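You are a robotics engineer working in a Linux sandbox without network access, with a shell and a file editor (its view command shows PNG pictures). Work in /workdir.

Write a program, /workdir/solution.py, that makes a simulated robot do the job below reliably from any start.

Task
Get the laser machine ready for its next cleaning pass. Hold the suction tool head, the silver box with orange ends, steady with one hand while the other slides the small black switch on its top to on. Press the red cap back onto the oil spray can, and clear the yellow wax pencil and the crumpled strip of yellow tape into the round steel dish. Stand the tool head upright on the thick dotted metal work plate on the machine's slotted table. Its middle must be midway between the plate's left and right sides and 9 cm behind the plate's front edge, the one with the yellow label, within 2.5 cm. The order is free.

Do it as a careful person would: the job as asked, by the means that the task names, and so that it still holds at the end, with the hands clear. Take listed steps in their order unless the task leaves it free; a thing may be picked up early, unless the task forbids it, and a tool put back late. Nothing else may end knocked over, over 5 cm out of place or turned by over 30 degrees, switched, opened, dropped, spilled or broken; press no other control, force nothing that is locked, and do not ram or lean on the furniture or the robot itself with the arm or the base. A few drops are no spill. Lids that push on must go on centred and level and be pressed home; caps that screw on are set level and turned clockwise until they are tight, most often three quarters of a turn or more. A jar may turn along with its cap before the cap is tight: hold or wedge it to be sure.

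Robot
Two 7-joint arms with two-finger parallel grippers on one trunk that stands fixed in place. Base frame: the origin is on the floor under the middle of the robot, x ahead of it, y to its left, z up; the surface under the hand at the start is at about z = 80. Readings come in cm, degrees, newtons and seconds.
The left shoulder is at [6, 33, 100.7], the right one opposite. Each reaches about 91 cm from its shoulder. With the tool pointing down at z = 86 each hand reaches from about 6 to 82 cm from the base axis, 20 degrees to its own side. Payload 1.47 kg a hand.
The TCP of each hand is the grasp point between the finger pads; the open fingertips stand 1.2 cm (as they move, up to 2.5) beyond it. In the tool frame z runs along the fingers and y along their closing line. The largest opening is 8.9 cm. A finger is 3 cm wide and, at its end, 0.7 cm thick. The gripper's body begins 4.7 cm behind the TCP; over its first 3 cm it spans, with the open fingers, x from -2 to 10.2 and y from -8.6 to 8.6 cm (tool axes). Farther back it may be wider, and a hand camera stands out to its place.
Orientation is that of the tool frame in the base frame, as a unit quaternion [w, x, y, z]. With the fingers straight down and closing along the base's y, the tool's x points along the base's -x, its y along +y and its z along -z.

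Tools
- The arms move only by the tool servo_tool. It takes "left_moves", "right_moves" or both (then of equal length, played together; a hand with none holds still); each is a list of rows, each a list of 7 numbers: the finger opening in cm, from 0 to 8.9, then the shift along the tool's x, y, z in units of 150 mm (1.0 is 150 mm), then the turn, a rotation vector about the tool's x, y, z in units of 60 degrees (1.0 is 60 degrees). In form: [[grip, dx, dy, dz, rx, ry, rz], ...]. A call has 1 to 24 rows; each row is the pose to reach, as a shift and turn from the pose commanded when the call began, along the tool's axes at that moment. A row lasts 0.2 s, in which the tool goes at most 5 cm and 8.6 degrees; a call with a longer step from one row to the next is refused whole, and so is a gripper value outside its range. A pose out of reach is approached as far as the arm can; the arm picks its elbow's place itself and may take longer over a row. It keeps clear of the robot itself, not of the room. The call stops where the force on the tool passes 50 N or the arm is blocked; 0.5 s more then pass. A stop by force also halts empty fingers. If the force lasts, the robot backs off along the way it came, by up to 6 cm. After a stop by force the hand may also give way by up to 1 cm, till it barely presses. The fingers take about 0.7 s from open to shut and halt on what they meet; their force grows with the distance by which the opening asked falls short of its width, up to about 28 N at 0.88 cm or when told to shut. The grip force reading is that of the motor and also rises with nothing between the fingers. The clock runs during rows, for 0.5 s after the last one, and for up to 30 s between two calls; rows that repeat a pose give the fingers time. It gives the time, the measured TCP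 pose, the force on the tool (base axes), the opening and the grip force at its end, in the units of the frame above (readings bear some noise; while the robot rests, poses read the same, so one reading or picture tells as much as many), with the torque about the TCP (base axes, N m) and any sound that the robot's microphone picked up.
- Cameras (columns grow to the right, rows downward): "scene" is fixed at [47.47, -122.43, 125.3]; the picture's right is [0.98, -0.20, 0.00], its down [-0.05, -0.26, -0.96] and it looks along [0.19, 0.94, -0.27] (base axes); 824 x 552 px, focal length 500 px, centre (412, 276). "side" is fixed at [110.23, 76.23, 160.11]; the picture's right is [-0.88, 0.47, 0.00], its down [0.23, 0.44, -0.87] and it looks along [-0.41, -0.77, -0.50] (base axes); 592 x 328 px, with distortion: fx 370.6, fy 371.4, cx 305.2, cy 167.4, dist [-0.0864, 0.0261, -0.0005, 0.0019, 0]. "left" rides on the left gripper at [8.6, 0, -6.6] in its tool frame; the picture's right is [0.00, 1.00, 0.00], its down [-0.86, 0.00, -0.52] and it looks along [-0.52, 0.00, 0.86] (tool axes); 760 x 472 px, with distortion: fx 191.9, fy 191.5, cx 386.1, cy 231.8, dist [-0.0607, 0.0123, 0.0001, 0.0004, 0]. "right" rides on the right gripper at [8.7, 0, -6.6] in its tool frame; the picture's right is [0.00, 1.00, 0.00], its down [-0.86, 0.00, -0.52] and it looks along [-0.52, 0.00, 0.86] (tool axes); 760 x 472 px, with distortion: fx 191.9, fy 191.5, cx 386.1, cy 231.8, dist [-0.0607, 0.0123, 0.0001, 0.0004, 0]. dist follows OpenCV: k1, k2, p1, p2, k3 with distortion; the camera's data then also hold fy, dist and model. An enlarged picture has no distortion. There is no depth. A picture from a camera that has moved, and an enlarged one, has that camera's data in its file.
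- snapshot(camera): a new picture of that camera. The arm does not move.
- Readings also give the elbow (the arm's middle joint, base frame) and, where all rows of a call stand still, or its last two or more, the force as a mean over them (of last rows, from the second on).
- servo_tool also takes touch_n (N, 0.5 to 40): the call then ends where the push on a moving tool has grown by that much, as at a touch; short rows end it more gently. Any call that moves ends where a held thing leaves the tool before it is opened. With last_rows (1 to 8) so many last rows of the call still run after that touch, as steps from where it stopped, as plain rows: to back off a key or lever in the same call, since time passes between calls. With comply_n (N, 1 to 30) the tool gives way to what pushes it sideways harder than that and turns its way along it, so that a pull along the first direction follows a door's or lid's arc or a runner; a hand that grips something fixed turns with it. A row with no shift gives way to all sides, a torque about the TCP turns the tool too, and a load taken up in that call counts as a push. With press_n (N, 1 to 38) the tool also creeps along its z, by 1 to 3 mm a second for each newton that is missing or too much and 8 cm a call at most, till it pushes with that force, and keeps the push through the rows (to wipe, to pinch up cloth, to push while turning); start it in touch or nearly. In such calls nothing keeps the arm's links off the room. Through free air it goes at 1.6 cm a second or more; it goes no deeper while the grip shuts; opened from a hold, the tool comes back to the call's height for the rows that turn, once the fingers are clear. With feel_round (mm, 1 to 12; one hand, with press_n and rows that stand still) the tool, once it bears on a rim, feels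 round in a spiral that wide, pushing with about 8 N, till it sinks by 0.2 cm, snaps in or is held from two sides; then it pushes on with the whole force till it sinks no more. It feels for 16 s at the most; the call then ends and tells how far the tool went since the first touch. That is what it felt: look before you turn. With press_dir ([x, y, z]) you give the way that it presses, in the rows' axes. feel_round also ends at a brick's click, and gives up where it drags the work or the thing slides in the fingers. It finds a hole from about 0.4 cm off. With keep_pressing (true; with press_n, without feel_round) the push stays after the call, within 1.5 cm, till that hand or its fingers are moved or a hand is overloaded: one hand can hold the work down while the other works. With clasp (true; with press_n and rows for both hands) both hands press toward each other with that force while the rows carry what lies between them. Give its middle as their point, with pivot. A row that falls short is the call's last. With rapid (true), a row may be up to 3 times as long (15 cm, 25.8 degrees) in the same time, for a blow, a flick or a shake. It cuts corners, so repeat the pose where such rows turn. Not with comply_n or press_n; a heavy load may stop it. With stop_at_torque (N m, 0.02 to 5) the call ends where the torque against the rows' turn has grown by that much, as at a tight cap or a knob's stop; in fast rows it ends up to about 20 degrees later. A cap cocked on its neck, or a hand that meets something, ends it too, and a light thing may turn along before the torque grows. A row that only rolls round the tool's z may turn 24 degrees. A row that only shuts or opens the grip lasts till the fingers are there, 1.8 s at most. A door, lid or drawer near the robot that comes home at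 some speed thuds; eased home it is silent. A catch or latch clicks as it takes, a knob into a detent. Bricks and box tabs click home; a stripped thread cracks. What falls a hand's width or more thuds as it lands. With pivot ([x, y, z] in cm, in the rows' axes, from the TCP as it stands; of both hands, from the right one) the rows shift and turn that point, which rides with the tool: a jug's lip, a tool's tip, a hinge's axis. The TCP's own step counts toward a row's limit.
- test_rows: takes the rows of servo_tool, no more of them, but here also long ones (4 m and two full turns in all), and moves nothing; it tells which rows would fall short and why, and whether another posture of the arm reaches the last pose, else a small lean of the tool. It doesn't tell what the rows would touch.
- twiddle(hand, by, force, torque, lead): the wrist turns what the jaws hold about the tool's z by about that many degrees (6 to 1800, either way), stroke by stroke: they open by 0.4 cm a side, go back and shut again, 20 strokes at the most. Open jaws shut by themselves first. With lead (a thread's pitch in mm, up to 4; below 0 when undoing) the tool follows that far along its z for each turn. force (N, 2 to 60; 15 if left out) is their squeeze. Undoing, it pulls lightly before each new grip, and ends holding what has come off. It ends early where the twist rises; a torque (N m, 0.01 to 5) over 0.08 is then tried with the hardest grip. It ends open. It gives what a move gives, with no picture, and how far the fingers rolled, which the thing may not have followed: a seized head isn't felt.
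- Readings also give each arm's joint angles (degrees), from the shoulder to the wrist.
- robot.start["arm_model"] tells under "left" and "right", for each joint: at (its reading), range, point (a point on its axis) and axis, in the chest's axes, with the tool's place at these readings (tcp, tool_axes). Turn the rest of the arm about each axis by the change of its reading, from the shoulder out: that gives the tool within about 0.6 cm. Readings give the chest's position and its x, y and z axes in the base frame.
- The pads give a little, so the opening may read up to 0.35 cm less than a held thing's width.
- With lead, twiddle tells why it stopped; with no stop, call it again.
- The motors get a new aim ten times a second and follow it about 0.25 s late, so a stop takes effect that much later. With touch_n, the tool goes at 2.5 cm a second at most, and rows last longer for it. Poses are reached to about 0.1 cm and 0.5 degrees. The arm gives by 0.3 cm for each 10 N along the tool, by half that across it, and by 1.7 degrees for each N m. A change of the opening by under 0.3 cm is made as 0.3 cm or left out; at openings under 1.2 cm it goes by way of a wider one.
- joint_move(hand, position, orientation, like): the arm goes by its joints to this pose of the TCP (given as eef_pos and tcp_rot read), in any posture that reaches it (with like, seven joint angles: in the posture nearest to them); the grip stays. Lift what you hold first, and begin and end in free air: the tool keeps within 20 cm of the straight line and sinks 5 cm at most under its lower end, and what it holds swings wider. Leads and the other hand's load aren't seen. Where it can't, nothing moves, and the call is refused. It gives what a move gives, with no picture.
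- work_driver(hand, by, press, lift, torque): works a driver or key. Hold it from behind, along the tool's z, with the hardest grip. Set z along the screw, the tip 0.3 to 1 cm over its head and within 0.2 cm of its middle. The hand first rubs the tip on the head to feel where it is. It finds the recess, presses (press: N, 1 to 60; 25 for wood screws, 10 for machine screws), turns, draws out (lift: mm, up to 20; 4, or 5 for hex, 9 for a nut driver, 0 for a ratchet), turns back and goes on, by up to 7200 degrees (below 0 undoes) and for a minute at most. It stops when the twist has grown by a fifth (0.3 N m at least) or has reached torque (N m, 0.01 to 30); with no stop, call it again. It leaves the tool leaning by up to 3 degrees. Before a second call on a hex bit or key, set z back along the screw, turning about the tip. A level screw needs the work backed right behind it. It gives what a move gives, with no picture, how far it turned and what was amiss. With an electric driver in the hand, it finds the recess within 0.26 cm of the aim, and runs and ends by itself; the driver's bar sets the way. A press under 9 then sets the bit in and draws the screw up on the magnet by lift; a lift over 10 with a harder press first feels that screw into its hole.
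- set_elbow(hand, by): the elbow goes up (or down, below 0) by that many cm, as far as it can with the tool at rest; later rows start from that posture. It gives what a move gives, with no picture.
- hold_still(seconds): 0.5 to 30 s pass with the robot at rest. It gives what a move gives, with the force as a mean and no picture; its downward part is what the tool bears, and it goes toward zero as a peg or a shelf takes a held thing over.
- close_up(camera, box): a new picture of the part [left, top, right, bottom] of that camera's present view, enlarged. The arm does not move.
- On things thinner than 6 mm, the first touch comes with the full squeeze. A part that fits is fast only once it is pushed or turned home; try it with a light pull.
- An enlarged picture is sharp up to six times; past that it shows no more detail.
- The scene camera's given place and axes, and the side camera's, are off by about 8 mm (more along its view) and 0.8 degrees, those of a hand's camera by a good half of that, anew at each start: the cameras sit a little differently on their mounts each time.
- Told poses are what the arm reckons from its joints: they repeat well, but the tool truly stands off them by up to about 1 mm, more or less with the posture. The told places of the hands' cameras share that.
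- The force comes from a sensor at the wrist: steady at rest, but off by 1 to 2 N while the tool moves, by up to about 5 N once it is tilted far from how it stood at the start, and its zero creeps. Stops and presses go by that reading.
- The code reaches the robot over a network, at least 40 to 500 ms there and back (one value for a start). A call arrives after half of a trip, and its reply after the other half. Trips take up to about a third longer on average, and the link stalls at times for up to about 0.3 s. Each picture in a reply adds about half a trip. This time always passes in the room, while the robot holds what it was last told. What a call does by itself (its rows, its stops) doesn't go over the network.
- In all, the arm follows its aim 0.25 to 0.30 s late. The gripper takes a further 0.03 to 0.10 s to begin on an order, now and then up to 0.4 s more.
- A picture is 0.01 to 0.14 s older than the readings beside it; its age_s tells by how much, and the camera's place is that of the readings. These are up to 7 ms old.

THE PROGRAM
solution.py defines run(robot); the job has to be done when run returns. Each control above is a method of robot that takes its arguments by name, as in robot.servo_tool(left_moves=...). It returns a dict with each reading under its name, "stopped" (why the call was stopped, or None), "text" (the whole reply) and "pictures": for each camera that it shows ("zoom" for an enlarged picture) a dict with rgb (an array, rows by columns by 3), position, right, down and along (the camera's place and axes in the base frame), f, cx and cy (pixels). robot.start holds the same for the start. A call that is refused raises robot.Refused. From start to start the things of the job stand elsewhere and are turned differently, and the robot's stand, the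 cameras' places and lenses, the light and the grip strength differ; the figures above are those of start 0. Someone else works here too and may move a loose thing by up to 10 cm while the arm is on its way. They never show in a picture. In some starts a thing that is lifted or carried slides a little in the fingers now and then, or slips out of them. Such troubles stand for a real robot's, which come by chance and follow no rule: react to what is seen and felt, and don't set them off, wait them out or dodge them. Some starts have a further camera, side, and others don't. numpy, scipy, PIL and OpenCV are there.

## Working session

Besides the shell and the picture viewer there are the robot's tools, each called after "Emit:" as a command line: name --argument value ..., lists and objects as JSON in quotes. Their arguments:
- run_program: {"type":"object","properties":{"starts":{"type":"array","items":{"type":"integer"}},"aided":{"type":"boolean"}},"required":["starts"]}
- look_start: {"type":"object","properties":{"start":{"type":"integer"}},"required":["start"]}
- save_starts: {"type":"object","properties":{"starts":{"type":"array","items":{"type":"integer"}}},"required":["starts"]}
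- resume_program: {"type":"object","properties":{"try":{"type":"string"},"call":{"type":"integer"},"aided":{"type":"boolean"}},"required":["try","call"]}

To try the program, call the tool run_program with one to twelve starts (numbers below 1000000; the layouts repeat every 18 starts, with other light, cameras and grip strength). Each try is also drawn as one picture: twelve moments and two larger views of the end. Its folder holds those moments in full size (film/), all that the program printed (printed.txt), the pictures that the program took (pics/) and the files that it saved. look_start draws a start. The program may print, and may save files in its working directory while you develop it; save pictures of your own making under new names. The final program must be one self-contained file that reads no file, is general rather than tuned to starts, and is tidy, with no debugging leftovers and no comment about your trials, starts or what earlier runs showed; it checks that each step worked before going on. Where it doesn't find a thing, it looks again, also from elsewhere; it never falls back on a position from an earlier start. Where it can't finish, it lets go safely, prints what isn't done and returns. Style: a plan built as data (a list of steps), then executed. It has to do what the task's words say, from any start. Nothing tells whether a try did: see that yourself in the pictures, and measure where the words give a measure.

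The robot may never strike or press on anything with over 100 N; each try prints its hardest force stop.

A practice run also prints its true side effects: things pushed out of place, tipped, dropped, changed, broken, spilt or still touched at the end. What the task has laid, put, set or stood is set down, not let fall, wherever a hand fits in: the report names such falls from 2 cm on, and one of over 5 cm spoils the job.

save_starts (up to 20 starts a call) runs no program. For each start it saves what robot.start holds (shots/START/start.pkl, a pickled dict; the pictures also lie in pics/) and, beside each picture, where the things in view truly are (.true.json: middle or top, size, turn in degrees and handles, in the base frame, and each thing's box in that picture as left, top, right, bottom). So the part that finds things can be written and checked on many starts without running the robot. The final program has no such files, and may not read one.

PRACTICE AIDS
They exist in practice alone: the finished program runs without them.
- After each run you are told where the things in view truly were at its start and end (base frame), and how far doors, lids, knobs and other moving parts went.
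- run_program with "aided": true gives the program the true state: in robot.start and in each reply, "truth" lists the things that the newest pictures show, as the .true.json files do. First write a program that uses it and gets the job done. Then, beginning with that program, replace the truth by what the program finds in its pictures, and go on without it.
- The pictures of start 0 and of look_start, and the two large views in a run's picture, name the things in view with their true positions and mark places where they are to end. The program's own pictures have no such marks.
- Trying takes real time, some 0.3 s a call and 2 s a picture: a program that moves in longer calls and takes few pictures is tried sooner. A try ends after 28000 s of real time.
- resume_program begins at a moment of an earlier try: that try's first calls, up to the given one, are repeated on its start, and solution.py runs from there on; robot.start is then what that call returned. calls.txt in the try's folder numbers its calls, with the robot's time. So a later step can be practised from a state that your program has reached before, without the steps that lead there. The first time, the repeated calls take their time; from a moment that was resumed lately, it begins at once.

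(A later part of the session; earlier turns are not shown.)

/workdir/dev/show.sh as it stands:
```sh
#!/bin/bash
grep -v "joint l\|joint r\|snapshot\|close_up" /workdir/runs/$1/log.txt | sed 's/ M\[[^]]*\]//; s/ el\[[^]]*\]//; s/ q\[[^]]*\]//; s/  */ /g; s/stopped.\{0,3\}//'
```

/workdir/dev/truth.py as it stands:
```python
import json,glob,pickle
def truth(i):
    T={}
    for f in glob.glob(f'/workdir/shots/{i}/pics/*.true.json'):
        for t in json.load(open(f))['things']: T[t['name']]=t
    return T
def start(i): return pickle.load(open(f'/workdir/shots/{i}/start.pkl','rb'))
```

Emit:
run_program --starts '[1,2,3,4]' --aided true

```text
start 1: the program ran to its end; ended at 803 s after 540 calls; force stops 0; side effects: wax pencil was dropped, not set down; picture: runs/012_start1/film.png
truly, at the start (base frame, cm): suction tool head middle [49.4, -16.5, 89.7], turned -90.0 degrees; tool head switch middle [49.2, -24.3, 92.8], slid to 0.0 (shut 0.0, open 0.9); penetrating oil can middle [36.2, 28.0, 88.1], turned -139.0 degrees; wax pencil middle [36.6, -29.4, 80.4], turned -99.0 degrees; steel parts dish middle [31.8, -7.9, 82.1], turned 115.0 degrees; crumpled tape middle [42.8, -55.2, 80.2], turned 62.0 degrees; metal work plate middle [103.6, -23.2, 92.0], turned -90.0 degrees; lid middle [32.0, 18.3, 82.3], turned -90.0 degrees; sooty test piece middle [56.5, 3.3, 80.4], turned -102.0 degrees
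truly, at the end (base frame, cm): suction tool head middle [49.4, -16.5, 89.7], turned -90.0 degrees; tool head switch middle [49.2, -24.3, 92.8], slid to 0.0 (shut 0.0, open 0.9); penetrating oil can middle [36.2, 28.0, 88.1], turned -139.0 degrees; wax pencil middle [32.3, -6.5, 81.8], turned 68.0 degrees; steel parts dish middle [31.8, -7.9, 82.1], turned 114.0 degrees; crumpled tape middle [42.9, -55.0, 80.2], turned 59.0 degrees; metal work plate middle [103.6, -23.2, 92.0], turned -90.0 degrees; lid middle [36.2, 28.0, 95.3], turned -98.0 degrees; start key middle [52.8, 60.0, 88.1], slid to -0.0 (shut 0.0, open 0.4); stop key middle [52.8, 53.5, 88.1], slid to -0.0 (shut 0.0, open 0.4); park key middle [52.8, 43.5, 88.1], slid to -0.0 (shut 0.0, open 0.4); head right key middle [57.4, 57.1, 88.1], slid to -0.0 (shut 0.0, open 0.4)
truly, parts that move: tool head switch slides from 0 (shut) to 9 (open) mm: 0 at the start, 0 to 0 on the way, 0 at the end; load key slides from 0 (shut) to 4 (open) mm: -0 at the start, -0 to -0 on the way, -0 at the end; chuck turn key slides from 0 (shut) to 4 (open) mm: -0 at the start, -0 to -0 on the way, -0 at the end; head up key slides from 0 (shut) to 4 (open) mm: -0 at the start, -0 to -0 on the way, -0 at the end; power dial turns from 0 (shut) to 120 (open) degrees: 60 at the start, 60 to 60 on the way, 60 at the end; park key slides from 0 (shut) to 4 (open) mm: -0 at the start, -0 to -0 on the way, -0 at the end; head down key slides from 0 (shut) to 4 (open) mm: -0 at the start, -0 to -0 on the way, -0 at the end; emergency stop slides from 0 (shut) to 7 (open) mm: 0 at the start, 0 to 0 on the way, 0 at the end
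Trying to switch the tool head on: the head is not where it was
Trying to switch the tool head on: the head is not where it was
Trying to switch the tool head on: the head is not where it was
Trying to switch the tool head on: the head is not where it was
Trying to switch the tool head on: the head is not where it was
Trying to clear the pencil into the dish: the pencil is not where it was
Trying to clear the pencil into the dish: the pencil is not to be seen
Trying to clear the pencil into the dish: the pencil is not to be seen
Trying to clear the pencil into the dish: the pencil is not to be seen
Trying to clear the pencil into the dish: the pencil is not to be seen
Trying to clear the pencil into the dish: the pencil is not to be seen
Trying to clear the tape into the dish: the tape does not get down into the dish
Trying to clear the tape into the dish: the tape does not get down into the dish
Trying to clear the tape into the dish: the tape does not get down into the dish
Trying to clear the tape into the dish: the tape does not get down into the dish
Trying to clear the tape into the dish: the tape does not get down into the dish
Trying to clear the tape into the dish: the tape does not get down into the dish
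Trying to stand the tool head on the work plate: its switch is not on yet
Trying to stand the tool head on the work plate: its switch is not on yet
Trying to stand the tool head on the work plate: its switch is not on yet
Trying to stand the tool head on the work plate: its switch is not on yet
Trying to stand the tool head on the work plate: its switch is not on yet
Not done: switch the tool head on; clear the pencil into the dish; clear the tape into the dish; stand the tool head on the work plate

start 2: the program ran to its end; ended at 446 s after 287 calls; force stops 0; side effects: none; picture: runs/012_start2/film.png
truly, at the start (base frame, cm): suction tool head middle [55.0, -6.9, 89.7], turned -90.0 degrees; tool head switch middle [54.7, -14.7, 92.8], slid to 0.0 (shut 0.0, open 0.9); penetrating oil can middle [42.0, 22.4, 88.1], turned -178.0 degrees; wax pencil middle [38.8, -7.9, 80.4], turned 89.0 degrees; steel parts dish middle [32.7, 7.7, 82.1], turned 24.0 degrees; crumpled tape middle [26.9, -39.1, 80.2], turned 42.0 degrees; metal work plate middle [103.6, -28.2, 92.0], turned -90.0 degrees; load key middle [52.8, 32.0, 88.1], slid to -0.0 (shut 0.0, open 0.4); lid middle [32.0, 27.5, 82.3], turned -90.0 degrees
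truly, at the end (base frame, cm): suction tool head middle [89.4, -31.1, 103.5], turned -90.0 degrees; tool head switch middle [89.1, -39.8, 106.6], slid to 0.9 (shut 0.0, open 0.9); penetrating oil can middle [42.1, 22.5, 88.1], turned -178.0 degrees; wax pencil middle [32.6, 7.4, 81.8], turned 94.0 degrees; steel parts dish middle [32.6, 8.0, 82.1], turned 29.0 degrees; crumpled tape middle [26.9, -38.8, 80.2], turned 39.0 degrees; metal work plate middle [103.6, -28.2, 92.0], turned -90.0 degrees; start key middle [52.8, 55.0, 88.1], slid to -0.0 (shut 0.0, open 0.4); stop key middle [52.8, 48.5, 88.1], slid to -0.0 (shut 0.0, open 0.4); head left key middle [57.4, 56.4, 88.1], slid to -0.0 (shut 0.0, open 0.4)
truly, parts that move: tool head switch slides from 0 (shut) to 9 (open) mm: 0 at the start, 0 to 9 on the way, 9 at the end; load key slides from 0 (shut) to 4 (open) mm: -0 at the start, -0 to -0 on the way, -0 at the end; chuck turn key slides from 0 (shut) to 4 (open) mm: -0 at the start, -0 to -0 on the way, -0 at the end; head up key slides from 0 (shut) to 4 (open) mm: -0 at the start, -0 to -0 on the way, -0 at the end; park key slides from 0 (shut) to 4 (open) mm: -0 at the start, -0 to -0 on the way, -0 at the end; power dial turns from 0 (shut) to 120 (open) degrees: 60 at the start, 60 to 60 on the way, 60 at the end; head down key slides from 0 (shut) to 4 (open) mm: -0 at the start, -0 to -0 on the way, -0 at the end; emergency stop slides from 0 (shut) to 7 (open) mm: 0 at the start, 0 to 0 on the way, 0 at the end
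Trying to clear the tape into the dish: the tape does not get down into the dish
Trying to clear the tape into the dish: the tape does not get down into the dish
Trying to clear the tape into the dish: the tape does not get down into the dish
Trying to clear the tape into the dish: the tape does not get down into the dish
Trying to clear the tape into the dish: the tape does not get down into the dish
Trying to clear the tape into the dish: the tape does not get down into the dish
Not done: clear the tape into the dish

start 3: the program ran to its end; ended at 460 s after 299 calls; force stops 0; side effects: none; picture: runs/012_start3/film.png
truly, at the start (base frame, cm): suction tool head middle [62.3, 2.6, 89.7], turned -90.0 degrees; tool head switch middle [62.0, -5.2, 92.8], slid to 0.0 (shut 0.0, open 0.9); penetrating oil can middle [37.6, 30.9, 88.1], turned -113.0 degrees; wax pencil middle [40.8, -10.5, 80.4], turned 160.0 degrees; steel parts dish middle [37.1, 6.0, 82.1], turned -157.0 degrees; crumpled tape middle [18.1, -20.6, 80.2], turned -85.0 degrees; metal work plate middle [98.6, -23.2, 92.0], turned -90.0 degrees; load key middle [47.8, 37.0, 88.1], slid to -0.0 (shut 0.0, open 0.4); chuck turn key middle [52.4, 35.6, 88.1], slid to -0.0 (shut 0.0, open 0.4); lid middle [27.0, 32.5, 82.3], turned -90.0 degrees; head up key middle [52.4, 39.9, 88.1], slid to -0.0 (shut 0.0, open 0.4); park key middle [47.8, 43.5, 88.1], slid to -0.0 (shut 0.0, open 0.4); sooty test piece middle [51.5, 17.5, 80.4], turned -102.0 degrees; power dial middle [57.9, 37.5, 88.3], turned to 60.0 degrees (shut 0.0, open 120.0); head down key middle [52.4, 44.2, 88.1], slid to -0.0 (shut 0.0, open 0.4)
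truly, at the end (base frame, cm): suction tool head middle [85.0, -25.8, 103.5], turned -91.0 degrees; tool head switch middle [84.6, -34.5, 106.6], slid to 0.9 (shut 0.0, open 0.9); penetrating oil can middle [37.5, 30.8, 88.1], turned -113.0 degrees; wax pencil middle [36.5, 6.0, 81.8], turned 170.0 degrees; steel parts dish middle [37.1, 6.0, 82.1], turned -157.0 degrees; crumpled tape middle [37.4, 5.3, 82.2], turned -146.0 degrees; metal work plate middle [98.6, -23.2, 92.0], turned -90.0 degrees; lid middle [37.5, 30.8, 95.3], turned -84.0 degrees; start key middle [47.8, 60.0, 88.1], slid to -0.0 (shut 0.0, open 0.4); stop key middle [47.8, 53.5, 88.1], slid to -0.0 (shut 0.0, open 0.4); park key middle [47.8, 43.5, 88.1], slid to -0.0 (shut 0.0, open 0.4); head right key middle [52.4, 57.1, 88.1], slid to -0.0 (shut 0.0, open 0.4); head left key middle [52.4, 61.4, 88.1], slid to -0.0 (shut 0.0, open 0.4); table out key middle [52.4, 52.8, 88.1], slid to -0.0 (shut 0.0, open 0.4); table in key middle [52.4, 48.5, 88.1], slid to -0.0 (shut 0.0, open 0.4); load key middle [47.8, 37.0, 88.1], slid to -0.0 (shut 0.0, open 0.4)
truly, parts that move: tool head switch slides from 0 (shut) to 9 (open) mm: 0 at the start, 0 to 9 on the way, 9 at the end; load key slides from 0 (shut) to 4 (open) mm: -0 at the start, -0 to -0 on the way, -0 at the end; chuck turn key slides from 0 (shut) to 4 (open) mm: -0 at the start, -0 to -0 on the way, -0 at the end; head up key slides from 0 (shut) to 4 (open) mm: -0 at the start, -0 to -0 on the way, -0 at the end; park key slides from 0 (shut) to 4 (open) mm: -0 at the start, -0 to -0 on the way, -0 at the end; power dial turns from 0 (shut) to 120 (open) degrees: 60 at the start, 60 to 60 on the way, 60 at the end; head down key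 slides from 0 (shut) to 4 (open) mm: -0 at the start, -0 to -0 on the way, -0 at the end; emergency stop slides from 0 (shut) to 7 (open) mm: 0 at the start, 0 to 0 on the way, 0 at the end
Trying to clear the tape into the dish: the right hand was stopped in row 4 (right hand): the held thing left the tool; the commanded pose is now the measured one
Trying to clear the tape into the dish: the tape is not where it was
Trying to clear the tape into the dish: the tape is not to be seen
Trying to clear the tape into the dish: the tape is not to be seen
Trying to clear the tape into the dish: the tape is not to be seen
Trying to clear the tape into the dish: the tape is not to be seen
Not done: clear the tape into the dish

start 4: the program ran to its end; ended at 265 s after 168 calls; force stops 0; side effects: none; picture: runs/012_start4/film.png
truly, at the start (base frame, cm): suction tool head middle [48.8, -22.1, 89.7], turned -90.0 degrees; tool head switch middle [48.6, -29.9, 92.8], slid to 0.0 (shut 0.0, open 0.9); penetrating oil can middle [47.4, 9.1, 88.1], turned -165.0 degrees; wax pencil middle [32.7, -17.0, 80.4], turned 93.0 degrees; steel parts dish middle [29.7, 2.8, 82.1], turned 109.0 degrees; crumpled tape middle [34.4, -43.3, 80.2], turned 70.0 degrees; metal work plate middle [103.6, -23.2, 92.0], turned -90.0 degrees; lid middle [32.0, 18.0, 82.3], turned -90.0 degrees
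truly, at the end (base frame, cm): suction tool head middle [90.3, -26.2, 103.5], turned -91.0 degrees; tool head switch middle [89.9, -34.9, 106.6], slid to 0.9 (shut 0.0, open 0.9); penetrating oil can middle [47.5, 9.0, 88.1], turned -165.0 degrees; wax pencil middle [29.6, 3.5, 81.8], turned 91.0 degrees; steel parts dish middle [29.7, 2.8, 82.1], turned 109.0 degrees; crumpled tape middle [29.7, 2.1, 82.2], turned 3.0 degrees; metal work plate middle [103.6, -23.2, 92.0], turned -90.0 degrees; start key middle [52.8, 60.0, 88.1], slid to -0.0 (shut 0.0, open 0.4); stop key middle [52.8, 53.5, 88.1], slid to -0.0 (shut 0.0, open 0.4); park key middle [52.8, 43.5, 88.1], slid to -0.0 (shut 0.0, open 0.4); head right key middle [57.4, 57.1, 88.1], slid to -0.0 (shut 0.0, open 0.4); head left key middle [57.4, 61.4, 88.1], slid to -0.0 (shut 0.0, open 0.4)
truly, parts that move: tool head switch slides from 0 (shut) to 9 (open) mm: 0 at the start, 0 to 9 on the way, 9 at the end; load key slides from 0 (shut) to 4 (open) mm: -0 at the start, -0 to -0 on the way, -0 at the end; chuck turn key slides from 0 (shut) to 4 (open) mm: -0 at the start, -0 to -0 on the way, -0 at the end; head up key slides from 0 (shut) to 4 (open) mm: -0 at the start, -0 to -0 on the way, -0 at the end; power dial turns from 0 (shut) to 120 (open) degrees: 60 at the start, 60 to 60 on the way, 60 at the end; park key slides from 0 (shut) to 4 (open) mm: -0 at the start, -0 to -0 on the way, -0 at the end; head down key slides from 0 (shut) to 4 (open) mm: -0 at the start, -0 to -0 on the way, -0 at the end; emergency stop slides from 0 (shut) to 7 (open) mm: 0 at the start, 0 to 0 on the way, 0 at the end
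All done.
```

```bash
cd /workdir; dev/show.sh 012_start1 | cut -c1-170 | head -120
```

```text
 > calibrate [ 0.59 -0.35 0.61] [0.34 0.05 0.14] n466
 > calibrate [-0.26 0.11 0.78] [-0.04 -0.09 -0.27] n427
 > locate plate n12 0.79 [ 80.3 -26.2 94. ] 0.4
 > locate head n12 0.79 [ 49.4 -16.5 80. ] 0.1
 > locate head n12 0.02 [ 83.7 -22.2 94. ] 4.9
 > locate can n12 0.28 [36.13 27.97 80. ] 0.0
 > locate cap n12 0.86 [31.83 18.23 80. ] 0.0
 > locate cap n12 0.10 [35.2 27.7 93. ] 0.0
 > locate dish n12 0.41 [31.7 -7.9 80. ] 0.0
 > find_strips [ 42.74 -55.1 80.4 ] 61.7 L13.1 W2.13 | [ 36.39 -29.5 80.4 ] 170.9 L12.1 W1.41
#30 test left every row is in reach
 > begin left of 4 lean 75 [ 43. -5. 111.] [ 43. -5. 107.] [ 46. -7. 102.] [ 50. -11. 97.] hd -45
#31 t67 servo l p[ 43.22 -4.47 106.73] F[-1.8 0.4 0.7] w8.87 gf0.0 
 > locate head n1 1.46 [ 49.4 -16.4 80. ] 0.8
 > polish head zoom 1.32 [ 49.33 -16.42 80. ] 0.3
#34 t68 servo l p[ 45.75 -7.04 102.18] F[-1.6 0.1 0.3] w8.87 gf0.1 
 > locate head n1 1.41 [ 49.43 -16.39 80. ] 1.2
 > polish head zoom 1.19 [ 49.32 -16.43 80. ] 0.1
#37 t73 servo l {'touch_n': 4} p[ 49.47 -10.77 96.7 ] F[-1.6 0.8 0.6] w8.87 gf0.1 
 > locate head n1 0.48 [ 57.42 -22.8 80. ] 97.2
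 > polish head zoom 0.43 [ 57.42 -22.8 80. ] 96.0
PRINT Trying to switch the tool head on: the head is not where it was
#40 t74 servo l p[ 49.42 -10.8 102.68] F[-1.5 0.4 0.2] w8.87 gf0.1 
#41 t76 servo l p[ 49.41 -10.76 111.02] F[-1.8 0.2 0.8] w8.87 gf0.0 
 > calibrate [ 0.6 -0.36 0.66] [0.33 0.05 0.16] n465
 > calibrate [-0.27 -0.01 0.87] [-0.05 -0.01 -0.13] n263
 > locate head n10 0.78 [ 49.47 -16.47 80. ] 0.0
 > locate head n10 0.03 [ 82. -19.94 94. ] 93.2
 > find_strips [ 42.74 -55.19 80.4 ] 61.6 L13.0 W1.99 | [ 36.44 -29.51 80.4 ] 171.1 L12.0 W1.33
#72 test left every row is in reach
 > begin left of 4 lean 75 [ 43. -4. 111.] [ 43. -4. 107.] [ 46. -7. 102.] [ 50. -11. 97.] hd -45
#73 t125 servo l p[ 43.23 -4.54 106.68] F[-1.8 0.7 0.4] w8.87 gf0.0 
 > locate head n1 1.45 [ 49.33 -16.4 80. ] 0.4
 > polish head zoom 1.24 [ 49.33 -16.42 80. ] 0.3
#76 t127 servo l p[ 45.68 -7.03 102.19] F[-1.6 0.6 0.7] w8.87 gf0.1 
 > locate head n1 1.41 [ 49.37 -16.42 80. ] 0.3
 > polish head zoom 1.17 [ 49.34 -16.44 80. ] 0.3
#79 t131 servo l {'touch_n': 4} p[ 49.54 -10.87 96.7 ] F[-1.9 0.3 0.3] w8.87 gf0.1 
 > locate head n1 0.48 [ 48.84 -16.04 80. ] -180.0
 > polish head zoom 0.47 [ 48.93 -15.6 80. ] 179.2
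PRINT Trying to switch the tool head on: the head is not where it was
#82 t133 servo l p[ 49.43 -10.82 102.66] F[-1.8 0.6 -0.1] w8.87 gf0.1 
#83 t134 servo l p[ 49.4 -10.8 111.06] F[-1.8 0.4 0.2] w8.87 gf0.0 
 > calibrate [ 0.58 -0.45 0.67] [0.28 0.03 0.12] n512
 > calibrate [-0.21 0.01 0.8 ] [-0.08 -0.11 -0.24] n288
 > locate head n10 0.54 [ 49.4 -16.6 80. ] 0.1
 > locate head n10 0.03 [ 83.87 -17.2 94. ] 128.1
 > find_strips [ 42.72 -55.24 80.4 ] 61.4 L12.9 W1.94 | [ 36.43 -29.51 80.4 ] 170.8 L12.0 W1.25
#114 test left every row is in reach
 > begin left of 4 lean 75 [ 43. -5. 111.] [ 43. -5. 107.] [ 46. -7. 102.] [ 50. -11. 97.] hd -45
#115 t184 servo l p[ 43.28 -4.55 106.65] F[-1.8 0.1 -0.3] w8.87 gf0.1 
 > locate head n1 1.50 [ 49.47 -16.47 80. ] 0.9
 > polish head zoom 1.45 [ 49.4 -16.47 80. ] 0.3
#118 t185 servo l p[ 45.75 -7.11 102.27] F[-1.8 0.6 0.5] w8.87 gf0.0 
 > locate head n1 1.42 [ 49.5 -16.5 80. ] 1.2
 > polish head zoom 1.23 [ 49.41 -16.52 80. ] 0.2
#121 t190 servo l {'touch_n': 4} p[ 49.55 -10.91 96.69] F[-1.6 0.3 0.4] w8.87 gf0.1 
 > locate head n1 0.47 [ 48.94 -15.79 80. ] 179.4
 > polish head zoom 0.46 [ 48.97 -16.21 80. ] 179.9
PRINT Trying to switch the tool head on: the head is not where it was
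#124 t191 servo l p[ 49.55 -10.96 102.69] F[-1.7 0.2 0.4] w8.87 gf0.1 
#125 t193 servo l p[ 49.57 -10.89 111.05] F[-2.1 0.9 0.7] w8.87 gf0.1 
 > calibrate [ 0.61 -0.35 0.58] [0.36 0.04 0.2 ] n376
 > calibrate [-0.2 -0.03 0.87] [-0.1 -0.11 -0.17] n294
 > locate head n10 0.96 [ 49.4 -16.57 80. ] 0.1
 > locate head n10 0.02 [ 83.07 -17.7 94. ] 84.4
 > find_strips [ 42.75 -55.13 80.4 ] 61.6 L13.0 W2.06 | [ 36.44 -29.51 80.4 ] 170.8 L12.0 W1.40
#154 test left every row is in reach
 > begin left of 4 lean 75 [ 43. -5. 111.] [ 43. -5. 107.] [ 46. -7. 102.] [ 50. -11. 97.] hd -45
#155 t242 servo l p[ 43.24 -4.55 106.7 ] F[-2.5 -0.3 0.6] w8.87 gf0.0 
 > locate head n1 1.51 [ 49.33 -16.37 80. ] 0.9
 > polish head zoom 1.46 [ 49.33 -16.43 80. ] 0.4
#158 t243 servo l p[ 45.69 -6.97 102.2 ] F[-2. 0.2 0. ] w8.87 gf0.1 
 > locate head n1 1.38 [ 49.4 -16.43 80. ] 1.1
 > polish head zoom 1.26 [ 49.33 -16.41 80. ] 0.4
#161 t248 servo l {'touch_n': 4} p[ 49.46 -10.86 96.7 ] F[-1.8 0. -0.2] w8.87 gf0.1 
 > locate head n1 0.47 [ 57.5 -22.94 80. ] 97.2
 > polish head zoom 0.41 [ 57.37 -23.01 80. ] 96.1
PRINT Trying to switch the tool head on: the head is not where it was
#164 t250 servo l p[ 49.41 -10.79 102.63] F[-1.8 0.5 0.1] w8.87 gf0.0 
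#165 t251 servo l p[ 49.4 -10.78 111.07] F[-1.6 0.6 0.1] w8.87 gf0.0 
 > calibrate [ 0.57 -0.39 0.58] [0.27 0.09 0.23] n425
 > calibrate [-0.24 0.01 0.88] [-0.14 -0.07 -0.25] n245
 > locate head n10 0.62 [ 49.43 -16.57 80. ] 0.5
 > locate head n10 0.03 [ 82.13 -15.87 94. ] 172.0
 > find_strips [ 42.71 -55.17 80.4 ] 61.8 L13.0 W1.96 | [ 36.38 -29.53 80.4 ] 170.8 L12.1 W1.34
#196 test left every row is in reach
 > begin left of 4 lean 75 [ 43. -5. 111.] [ 43. -5. 107.] [ 46. -7. 102.] [ 50. -11. 97.] hd -45
#197 t302 servo l p[ 43.22 -4.57 106.77] F[-1.9 -0.1 -0.1] w8.87 gf0.1 
 > locate head n1 1.52 [ 49.37 -16.37 80. ] 0.8
 > polish head zoom 1.39 [ 49.34 -16.39 80. ] 0.3
#200 t304 servo l p[ 45.7 -6.98 102.17] F[-2. 0.3 0.4] w8.87 gf0.0 
 > locate head n1 1.41 [ 49.38 -16.39 80. ] 0.4
 > polish head zoom 1.22 [ 49.36 -16.43 80. ] 0.1
#203 t308 servo l {'touch_n': 4} p[ 49.53 -10.81 96.72] F[-2.3 0.3 -0.2] w8.87 gf0.2 
 > locate head n1 0.47 [ 57.59 -23. 80. ] 96.9
 > polish head zoom 0.39 [ 57.39 -23.24 80. ] 93.5
PRINT Trying to switch the tool head on: the head is not where it was
#206 t310 servo l p[ 49.51 -10.72 102.62] F[-2. 0. 0.] w8.87 gf0.2 
#207 t311 servo l p[ 49.59 -10.82 110.98] F[-1.6 0.3 0.1] w8.87 gf0.1 
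#210 test left every row is in reach
 > begin left of 8 lean 0 [ 32. 18. 111.] [32. 18. 95.] [32. 18. 90.] [32. 18. 83.] [ 32. 18. 111.] [ 36. 28. 105.] hd 40
#211 t318 servo l p[31.72 18.27 95.2 ] F[-0.6 -0.2 -0.3] w8.87 gf0.1 
 > locate cap n1 1.48 [31.97 18.33 80. ] 0.0
#213 t319 servo l p[31.94 18.27 89.73] F[-0.6 -0.1 -0.4] w8.87 gf0.0 
 > locate cap n1 1.41 [31.87 18.37 80. ] 0.0
#215 t323 servo l {'touch_n': 3} p[31.91 18.34 83.17] F[-0.8 0.3 -0.4] w8.87 gf0.2 
#216 t324 servo l p[31.91 18.33 83.25] F[-0.9 0.2 0. ] w6.15 gf12.1 
#217 test left every row is in reach
 > begin left of 8 lean 0 [32. 18. 83.] [ 32. 18. 102.] [ 28. 25. 102.] [ 36. 28. 102.] [36. 28. 96.] hd 20
#218 t327 servo l p[ 31.8 18.37 101.8 ] F[-0.5 -0.2 -0.7] w6.12 gf13.1 
#219 t329 servo l p[ 28.01 24.98 101.96] F[-0.6 -0.3 -0.9] w6.12 gf13.2 
 > locate can n1 0.64 [36.13 27.97 80. ] 0.0
 > polish can zoom 0.42 [36.18 27.99 80. ] 0.0
#222 t331 servo l p[ 36.23 28.04 101.99] F[-0.6 -0.2 -0.5] w6.12 gf13.3 
 > locate_held_cap 1.24 [36.04 27.99 98.43] 20.0 shift [-0.2 0. -0.36]
#225 t332 servo l p[ 36.31 28.02 101.93] F[-0.4 -0.2 -0.7] w6.12 gf13.6 
#226 t337 servo l {'touch_n': 3} p[36.36 27.96 96.28] F[-0.6 0.2 -0.1] w6.6 gf21.9  row 23 (left hand): the force on the tool changed by as much as was asked; the command
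#227 t339 servo l {'touch_n': 10} p[36.45 27.94 96.3 ] F[-1.6 0.2 0.6] w6.6 gf22.0  row 7 (left hand): the force on the tool changed by as much as was asked; the commande
#228 t340 servo l p[36.43 27.97 96.26] F[-0.4 -0.4 -0.5] w7.48 gf0.0 
```

View /workdir/runs/012_start4/film.png

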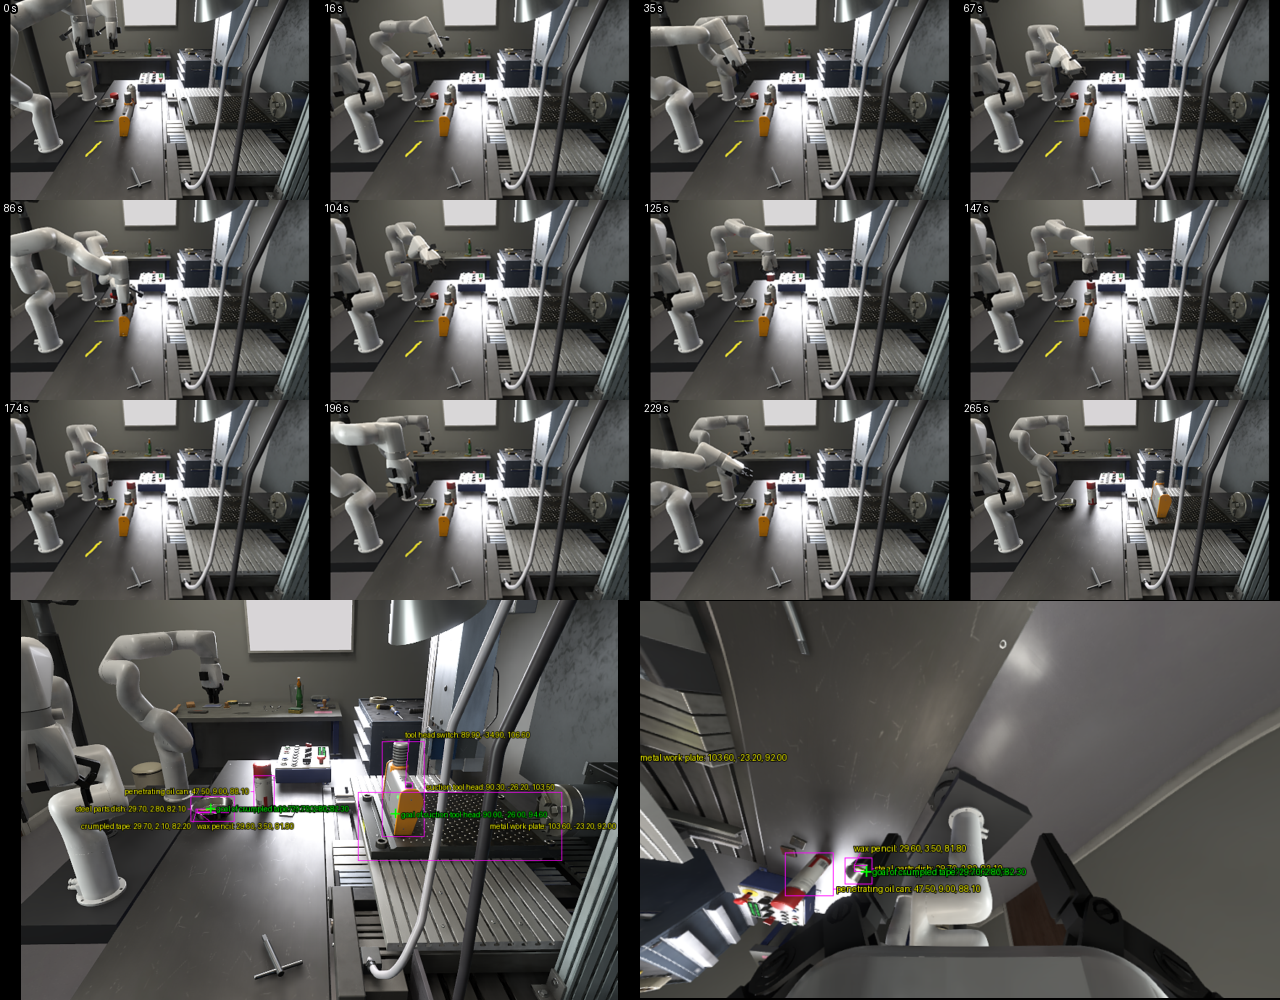

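```bash
cd /workdir && dev/show.sh 012_start1 | cut -c1-150 | sed -n '128,160p'; echo ......; dev/show.sh 012_start2 | grep -n "pencil\|tape\|strip_end" | head -3;  dev/show.sh 012_start2 | cut -c1-150 | awk '/find_strips/{n++} n>=2' | head -48
```

```text
#236 t354 servo l p[ 36.22 27.91 108. ] F[-0.5 0.1 -0.7] w0.0 gf17.1 
#239 test right every row is in reach
 > begin right of 8 lean 0 [ 36. -30. 111.] [ 36. -30. 94.] [ 36. -30. 85.] [ 36. -30. 82.] [ 36. -30. 111.] [ 32. -8. 105.] hd 29
#240 t361 servo r p[ 36.36 -29.55 111. ] F[-0.3 0.4 0.1] w3.49 gf0.0 
#241 t363 servo r p[ 36.43 -29.49 94.41] F[-0.2 0.4 0.2] w3.49 gf0.0 
 > find_strips [ 36.33 -29.49 80.4 ] 170.7 L12.4 W0.98
#243 t365 servo r p[ 36.45 -29.42 85.37] F[-0.6 0.1 -0.1] w3.49 gf0.0 
 > find_strips [ 36.17 -29.43 80.4 ] 169.9 L12.7 W0.79
#245 t369 servo r {'touch_n': 2} p[ 36.23 -29.38 82.44] F[-0.4 0.3 0.5] w3.49 gf0.1  row 14 (right hand): the force on the tool changed by as much as 
#246 t369 servo r p[ 36.2 -29.4 82.55] F[-0.3 0.3 0.1] w3.49 gf0.0 
#247 t371 servo r p[ 36.21 -29.4 82.55] F[-0.3 0.3 0. ] w0.83 gf21.8 
#248 t372 servo r p[ 36.21 -29.4 86.58] F[-0.4 0.5 0.2] w0.83 gf21.5 
#249 test right every row is in reach
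 > begin right of 8 lean 0 [ 36. -29. 87.] [ 36. -29. 90.] [31. -9. 90.] [31. -9. 84.] hd -20
#250 t374 servo r p[ 36.24 -29.4 90.04] F[-0.4 0.4 -0.1] w0.83 gf22.4 
#251 t376 servo r p[31.57 -8.55 90.02] F[-0.3 0.2 -0.1] w0.0 gf16.3 
 > locate dish n1 0.58 [31.7 -8. 80. ] 0.0
 > strip_end 4.420000000000128
PRINT Trying to clear the pencil into the dish: the pencil is not where it was
#254 t377 servo r p[31.58 -8.58 90.02] F[-0.5 0.1 0.1] w2.99 gf0.1 
#255 t379 servo r p[31.66 -8.55 96.08] F[-0.8 0.7 -0.5] w2.99 gf0.1 
#256 t380 servo r p[ 31.57 -8.54 110.94] F[-0.5 0.2 -0.1] w2.99 gf0.0 
#260 t388 servo l p[ 39.96 31.99 114.02] F[-1. -0.3 -0.6] w8.87 gf0.0 
 > calibrate [ 0.6 -0.43 0.68] [ 0.34 -0.01 0.07] n473
#275 t407 servo r p[ 40.05 -31.98 113.98] F[-0.2 0.3 0.2] w8.87 gf0.0 
 > calibrate [-0.29 0.03 0.84] [-0.05 -0.08 -0.22] n287
 > locate head n10 0.69 [ 49.4 -16.57 80. ] 0.1
 > locate head n10 0.03 [ 88.77 -14.94 94. ] -64.3
 > find_strips [ 42.76 -55.19 80.4 ] 61.6 L13.0 W1.94 | [31.79 -5.76 80.4 ] 158.6 L10.1 W0.38
PRINT Trying to clear the pencil into the dish: the pencil is not to be seen
 > calibrate [ 0.59 -0.28 0.65] [0.45 0.06 0.21] n383
 > calibrate [-0.27 0.02 0.86] [-0.09 -0.06 -0.23] n281
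 > find_strips [ 42.75 -55.13 80.4 ] 61.5 L13.0 W2.00
......
91: > strip_end 6.400000000000144
116: > strip_end 6.040000000000141
119:PRINT Trying to clear the tape into the dish: the tape does not get down into the dish
 > find_strips [38.96 -7.88 80.4 ] 178.6 L12.6 W1.11
#103 t156 servo l p[38.93 -7.83 85.28] F[ 0.1 -0.1 0.1] w3.48 gf0.1 
 > find_strips [39.08 -7.94 80.4 ] 178.8 L12.8 W0.99
#105 t160 servo l {'touch_n': 2} p[39.04 -7.94 82.49] F[0. 0.2 0.6] w3.48 gf0.1  row 14 (left hand): the force on the tool changed by as much as was a
#106 t160 servo l p[39.05 -7.9 82.61] F[0. 0. 0.] w3.48 gf0.1 
#107 t162 servo l p[39.05 -7.91 82.61] F[ 0.1 0. -0.1] w0.84 gf27.7 
#108 t163 servo l p[39.01 -7.86 86.65] F[-0.3 -0.2 -0.4] w0.84 gf28.4 
#109 test left every row is in reach
 > begin left of 8 lean 0 [39. -8. 87.] [39. -8. 90.] [33. 7. 90.] [33. 7. 84.] hd 180
#110 t164 servo l p[39.07 -7.89 90. ] F[ 0.1 -0.1 -0.3] w0.84 gf27.9 
#111 t166 servo l p[32.66 7.15 89.92] F[-0.2 0. -0.2] w0.84 gf27.9 
 > locate dish n1 0.44 [32.7 7.7 80. ] 0.0
 > strip_end 6.400000000000144
#114 t167 servo l p[32.67 6.91 88.61] F[ 0. 0. -0.2] w0.84 gf27.9 
#115 t172 servo l {'touch_n': 2} p[32.67 7.02 84.51] F[ 0. -0.1 -0.2] w0.84 gf27.7  row 19 (left hand): the force on the tool changed by as much as wa
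#116 t172 servo l p[32.67 7.01 84.61] F[ 0.1 0. -0.3] w0.84 gf27.9 
#117 t173 servo l p[32.67 7.01 84.61] F[ 0.1 -0.1 -0.2] w1.72 gf0.1 
#118 t175 servo l p[32.64 6.99 96.6 ] F[-0.1 0. -0.4] w1.72 gf0.1 
 > find_strips [34.09 6.97 81.8 ] 177.5 L14.4 W1.08
#120 t178 servo l p[ 32.62 7. 102.62] F[ 0.1 -0.2 -0.2] w1.72 gf0.0 
#121 t179 servo l p[ 32.7 7. 110.94] F[ 0. 0.1 -0.3] w1.72 gf0.1 
#125 test right every row is in reach
 > begin right of 6 lean 0 [ 29. -37. 111.] [ 29. -37. 94.] [ 29. -37. 85.] [ 29. -37. 82.] [ 29. -37. 111.] [ 33. 8. 105.] hd 114
#126 t186 servo r p[ 28.59 -37.45 110.99] F[-0.2 -0.3 0.2] w3.48 gf0.1 
#127 t188 servo r p[ 28.58 -37.49 94.42] F[-0.7 -0.1 -0.1] w3.48 gf0.0 
 > find_strips [ 27.07 -38.94 80.4 ] 41.6 L12.6 W1.68
#129 t189 servo r p[ 28.65 -37.58 85.44] F[ 0. 0.2 -0.2] w3.48 gf0.1 
 > find_strips [ 27.19 -38.85 80.4 ] 41.8 L12.3 W1.53
#131 t193 servo r {'touch_n': 2} p[ 28.67 -37.57 82.48] F[-0.5 -0.4 0.9] w3.48 gf0.1  row 14 (right hand): the force on the tool changed by as much as
#132 t194 servo r p[ 28.64 -37.56 82.57] F[-0.2 -0.2 0.3] w3.48 gf0.0 
#133 t195 servo r p[ 28.65 -37.56 82.57] F[-0.1 -0.1 0.3] w1.4 gf28.1 
#134 t196 servo r p[ 28.6 -37.55 86.58] F[-0.2 -0.2 0.1] w1.4 gf28.5 
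#135 test right every row is in reach
 > begin right of 6 lean 0 [ 29. -38. 87.] [ 29. -38. 90.] [35. 9. 90.] [35. 9. 84.] hd -2
#136 t197 servo r p[ 28.62 -37.55 90.07] F[-0.1 -0.1 0.1] w1.4 gf28.0 
#137 t202 servo r p[34.94 9.01 90.04] F[ 0. 0.4 -0.1] w1.4 gf27.4 
 > locate dish n1 0.55 [32.67 7.77 80. ] 0.0
 > strip_end 6.040000000000141
#140 t203 servo r p[34.78 9.09 88.44] F[-0.2 0.1 0.5] w1.4 gf27.7 
#141 t206 servo r {'touch_n': 2} p[34.76 9.03 86.07] F[ 0.8 -0.5 0.4] w1.4 gf28.4  row 12 (right hand): the force on the tool changed by as much as wa
PRINT Trying to clear the tape into the dish: the tape does not get down into the dish
#142 t207 servo r p[34.74 9.07 90.99] F[-0.3 0.1 0.2] w1.4 gf28.4 
#143 t211 servo r p[ 28.55 -37.57 90.87] F[-0.2 -0.3 0.3] w1.4 gf27.9 
#144 t216 servo r {'touch_n': 4} p[ 28.62 -37.54 82.56] F[-0.3 -0.3 0.9] w1.4 gf27.6  row 22 (right hand): the force on the tool changed by as much as
#145 t217 servo r p[ 28.62 -37.54 82.55] F[ 0. -0.1 0.2] w4.4 gf0.1 
#146 t218 servo r p[ 28.64 -37.45 88.56] F[-0.2 -0.2 0.1] w4.4 gf0.1 
#147 t220 servo r p[ 28.63 -37.43 110.99] F[ 0.1 -0.2 0.1] w4.4 gf0.1 
#148 test right every row is in reach
```

```bash
cd /workdir && dev/show.sh 012_start3 | cut -c1-150 | awk '/find_strips/{n++} n>=5' | head -48
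```

```text
 > find_strips [ 18.06 -20.53 80.4 ] 95.0 L12.6 W1.69
#140 t226 servo r p[ 18.13 -20.52 85.41] F[-0.3 0.6 -0.4] w3.47 gf0.1 
 > find_strips [ 18.14 -20.63 80.4 ] 95.1 L12.4 W1.56
#142 t230 servo r {'touch_n': 2} p[ 18.08 -20.58 82.87] F[-0.2 -0.2 0.3] w3.47 gf0.3  row 13 (right hand): the force on the tool changed by as much as
#143 t231 servo r p[ 18.08 -20.54 82.97] F[-0.3 0.5 -0.4] w3.47 gf0.1 
#144 t232 servo r p[ 18.08 -20.54 82.96] F[-0.4 0.6 -0.6] w1.4 gf25.6 
#145 t234 servo r p[ 18.05 -20.58 87.03] F[ 0. 0.6 -0.5] w1.4 gf26.1 
#146 test right every row is in reach
 > begin right of 6 lean 25 [ 18. -21. 87.] [ 18. -21. 90.] [39. 6. 90.] [39. 6. 84.] hd -97
#147 t235 servo r p[ 18.1 -20.55 90.03] F[-0.1 0.4 -0.6] w1.4 gf26.6 
#148 t239 servo r p[38.49 5.87 89.98] F[-0.5 0.7 -0.7] w1.4 gf26.0 
 > locate dish n1 0.40 [37.17 5.87 80. ] 0.0
 > strip_end 6.220000000000141
#151 t241 servo r p[38.6 5.77 88.89] F[-0.4 0.5 -0.4] w1.4 gf25.8 
#152 t242 servo r {'touch_n': 2} p[38.64 5.76 87.97] F[-0.2 0.2 -0.8] w0.0 gf21.1  row 4 (right hand): the held thing left the tool; the commanded pos
PRINT Trying to clear the tape into the dish: the right hand was  row 4 (right hand): the held thing left the tool; the commanded pose is now the meas
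#153 t243 servo r p[38.64 5.77 87.95] F[-0.1 0.3 -0.4] w2.99 gf0.0 
#154 t245 servo r p[38.57 5.8 93.97] F[-0.4 0.4 -0.9] w2.99 gf0.1 
#155 t246 servo r p[ 37.33 4.21 110.97] F[-0.5 0.2 -1.1] w2.99 gf0.1 
#158 test right every row is in reach
 > begin right of 3 lean 25 [ 18. -21. 111.] [ 18. -21. 94.] [ 18. -21. 85.] [ 18. -21. 82.] [ 18. -21. 111.] [ 37. 6. 105.] hd -79
#159 t252 servo r p[ 18.16 -20.65 110.95] F[-0.2 0.5 -0.6] w3.47 gf0.0 
#160 t254 servo r p[ 18.13 -20.61 94.48] F[-0.4 0.6 -0.5] w3.47 gf0.0 
 > find_strips none
PRINT Trying to clear the tape into the dish: the tape is not where it was
#162 t256 servo r p[ 18.14 -20.64 100.44] F[-0.2 0.3 -0.5] w3.47 gf0.2 
#163 t257 servo r p[ 18.1 -20.62 111.05] F[ 0. 0.5 -0.7] w3.47 gf0.1 
#168 t267 servo l p[ 40. 24.98 114.01] F[ 0.2 -0.5 -0.5] w8.88 gf0.2 
 > calibrate [0.39 0.01 0.22] [-0.55 -0.29 -0.13] n414
#183 t288 servo r p[ 39.99 -25. 114.01] F[ 0. -0.7 0. ] w8.88 gf0.0 
 > calibrate [ 0.67 -0.02 -0.3 ] [ 0.44 -0.08 0.49] n250
 > find_strips [37.53 5.21 80.4 ] 35.2 L11.5 W1.12
PRINT Trying to clear the tape into the dish: the tape is not to be seen
 > calibrate [0.39 0.04 0.26] [-0.54 -0.32 -0.13] n446
 > calibrate [ 0.44 -0.21 -0.33] [0.13 0.04 0.44] n285
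 > find_strips [37.72 5.32 80.4 ] 34.2 L10.4 W1.23 | [36.41 6.28 80.4 ] 80.2 L9.6 W0.36
PRINT Trying to clear the tape into the dish: the tape is not to be seen
 > calibrate [ 0.41 -0.03 0.15] [-0.65 -0.33 -0.1 ] n379
 > calibrate [ 0.5 -0.09 -0.6 ] [0.27 0.04 0.32] n235
 > find_strips [36.72 4.83 80.4 ] 36.4 L13.4 W1.07
PRINT Trying to clear the tape into the dish: the tape is not to be seen
 > calibrate [0.34 0.01 0.17] [-0.57 -0.3 -0.16] n388
 > calibrate [ 0.35 -0.14 -0.44] [0.23 0.14 0.4 ] n236
 > find_strips [37.39 5.19 80.4 ] 35.5 L11.1 W1.18 | [36.36 6.16 80.4 ] 80.4 L10.3 W0.38
PRINT Trying to clear the tape into the dish: the tape is not to be seen
#279 test right every row is in reach
 > begin right of 8 lean 55 [ 53. 7. 111.] [ 53. 7. 107.] [ 57. 7. 102.] [62. 8. 97.] [ 62. 8. 113.] [ 85. -20. 113.] [ 85. -20. 111.] [ 75. -22. 118.
#280 t426 servo r p[ 53.37 6.49 106.78] F[ 1. -0.5 0.6] w8.88 gf0.1 
```

```bash
cd /workdir && ls runs/010_start0 runs/010_start0/film runs/010_start0/pics runs/009_start0/film | head -60; python - <<'E'
import sys; sys.path.insert(0,'dev')
from truth import *
for k,t in truth(1).items():
    if 'key' not in k: print(k,{a:b for a,b in t.items() if a not in('name','box')})
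E
```

```text
runs/009_start0/film:
00_0s.png
01_24s.png
02_64s.png
03_93s.png
04_118s.png
05_148s.png
06_185s.png
07_234s.png
08_295s.png
09_367s.png
10_457s.png
11_553s.png

runs/010_start0:
calls.txt
film
film.png
log.txt
pics
printed.txt
solution.py

runs/010_start0/film:
00_0s.png
01_18s.png
02_30s.png
03_64s.png
04_85s.png
05_105s.png
06_118s.png
07_129s.png
08_137s.png
09_146s.png
10_150s.png
11_153s.png

runs/010_start0/pics:
094_zoom.json
094_zoom.png
095_scene.json
095_scene.png
097_scene.json
097_scene.png
099_scene.json
099_scene.png
101_scene.json
101_scene.png
103_scene.json
103_scene.png
105_scene.json
105_scene.png
107_scene.json
107_scene.png
108_zoom.json
108_zoom.png
110_scene.json
110_scene.png
112_scene.json
112_scene.png
suction tool head {'centre': [49.4, -16.5, 89.7], 'size': [22.5, 6.5, 19.4], 'yaw': -90.0, 'tilt': 0, 'foot_top_z': [80.0, 99.4], 'handles': [[49.6, -10.9, 96.5]]}
tool head switch {'centre': [49.2, -24.3, 92.8], 'handles': [[49.2, -24.3, 93.2]], 'moves': 'slides', 'axis': [0.0, -1.0, 0.0], 'now': 0.0, 'shut_open': [0.0, 0.9]}
penetrating oil can {'centre': [36.2, 28.0, 88.1], 'size': [6.6, 6.6, 16.2], 'yaw': -139.0, 'tilt': 0, 'foot_top_z': [80.0, 96.1]}
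wax pencil {'centre': [36.6, -29.4, 80.4], 'size': [0.8, 11.8, 0.7], 'yaw': -99.0, 'tilt': 0, 'foot_top_z': [80.0, 80.7]}
steel parts dish {'centre': [31.8, -7.9, 82.1], 'size': [15.0, 14.6, 4.2], 'yaw': 115.0, 'tilt': 0, 'foot_top_z': [80.0, 84.2]}
crumpled tape {'centre': [42.8, -55.2, 80.2], 'size': [12.5, 1.4, 0.4], 'yaw': 62.0, 'tilt': 0, 'foot_top_z': [80.0, 80.4]}
metal work plate {'centre': [103.6, -23.2, 92.0], 'size': [38.3, 46.3, 4.0], 'yaw': -90.0, 'tilt': 0, 'foot_top_z': [90.0, 94.0], 'handles': [[105.2, -4.6, 90.9]]}
lid {'centre': [32.0, 18.3, 82.3], 'size': [6.6, 6.6, 4.6], 'yaw': -90.0, 'tilt': 0, 'foot_top_z': [80.0, 84.5]}
sooty test piece {'centre': [56.5, 3.3, 80.4], 'size': [5.0, 5.0, 0.8], 'yaw': -102.0, 'tilt': 0, 'foot_top_z': [80.0, 80.8]}
```

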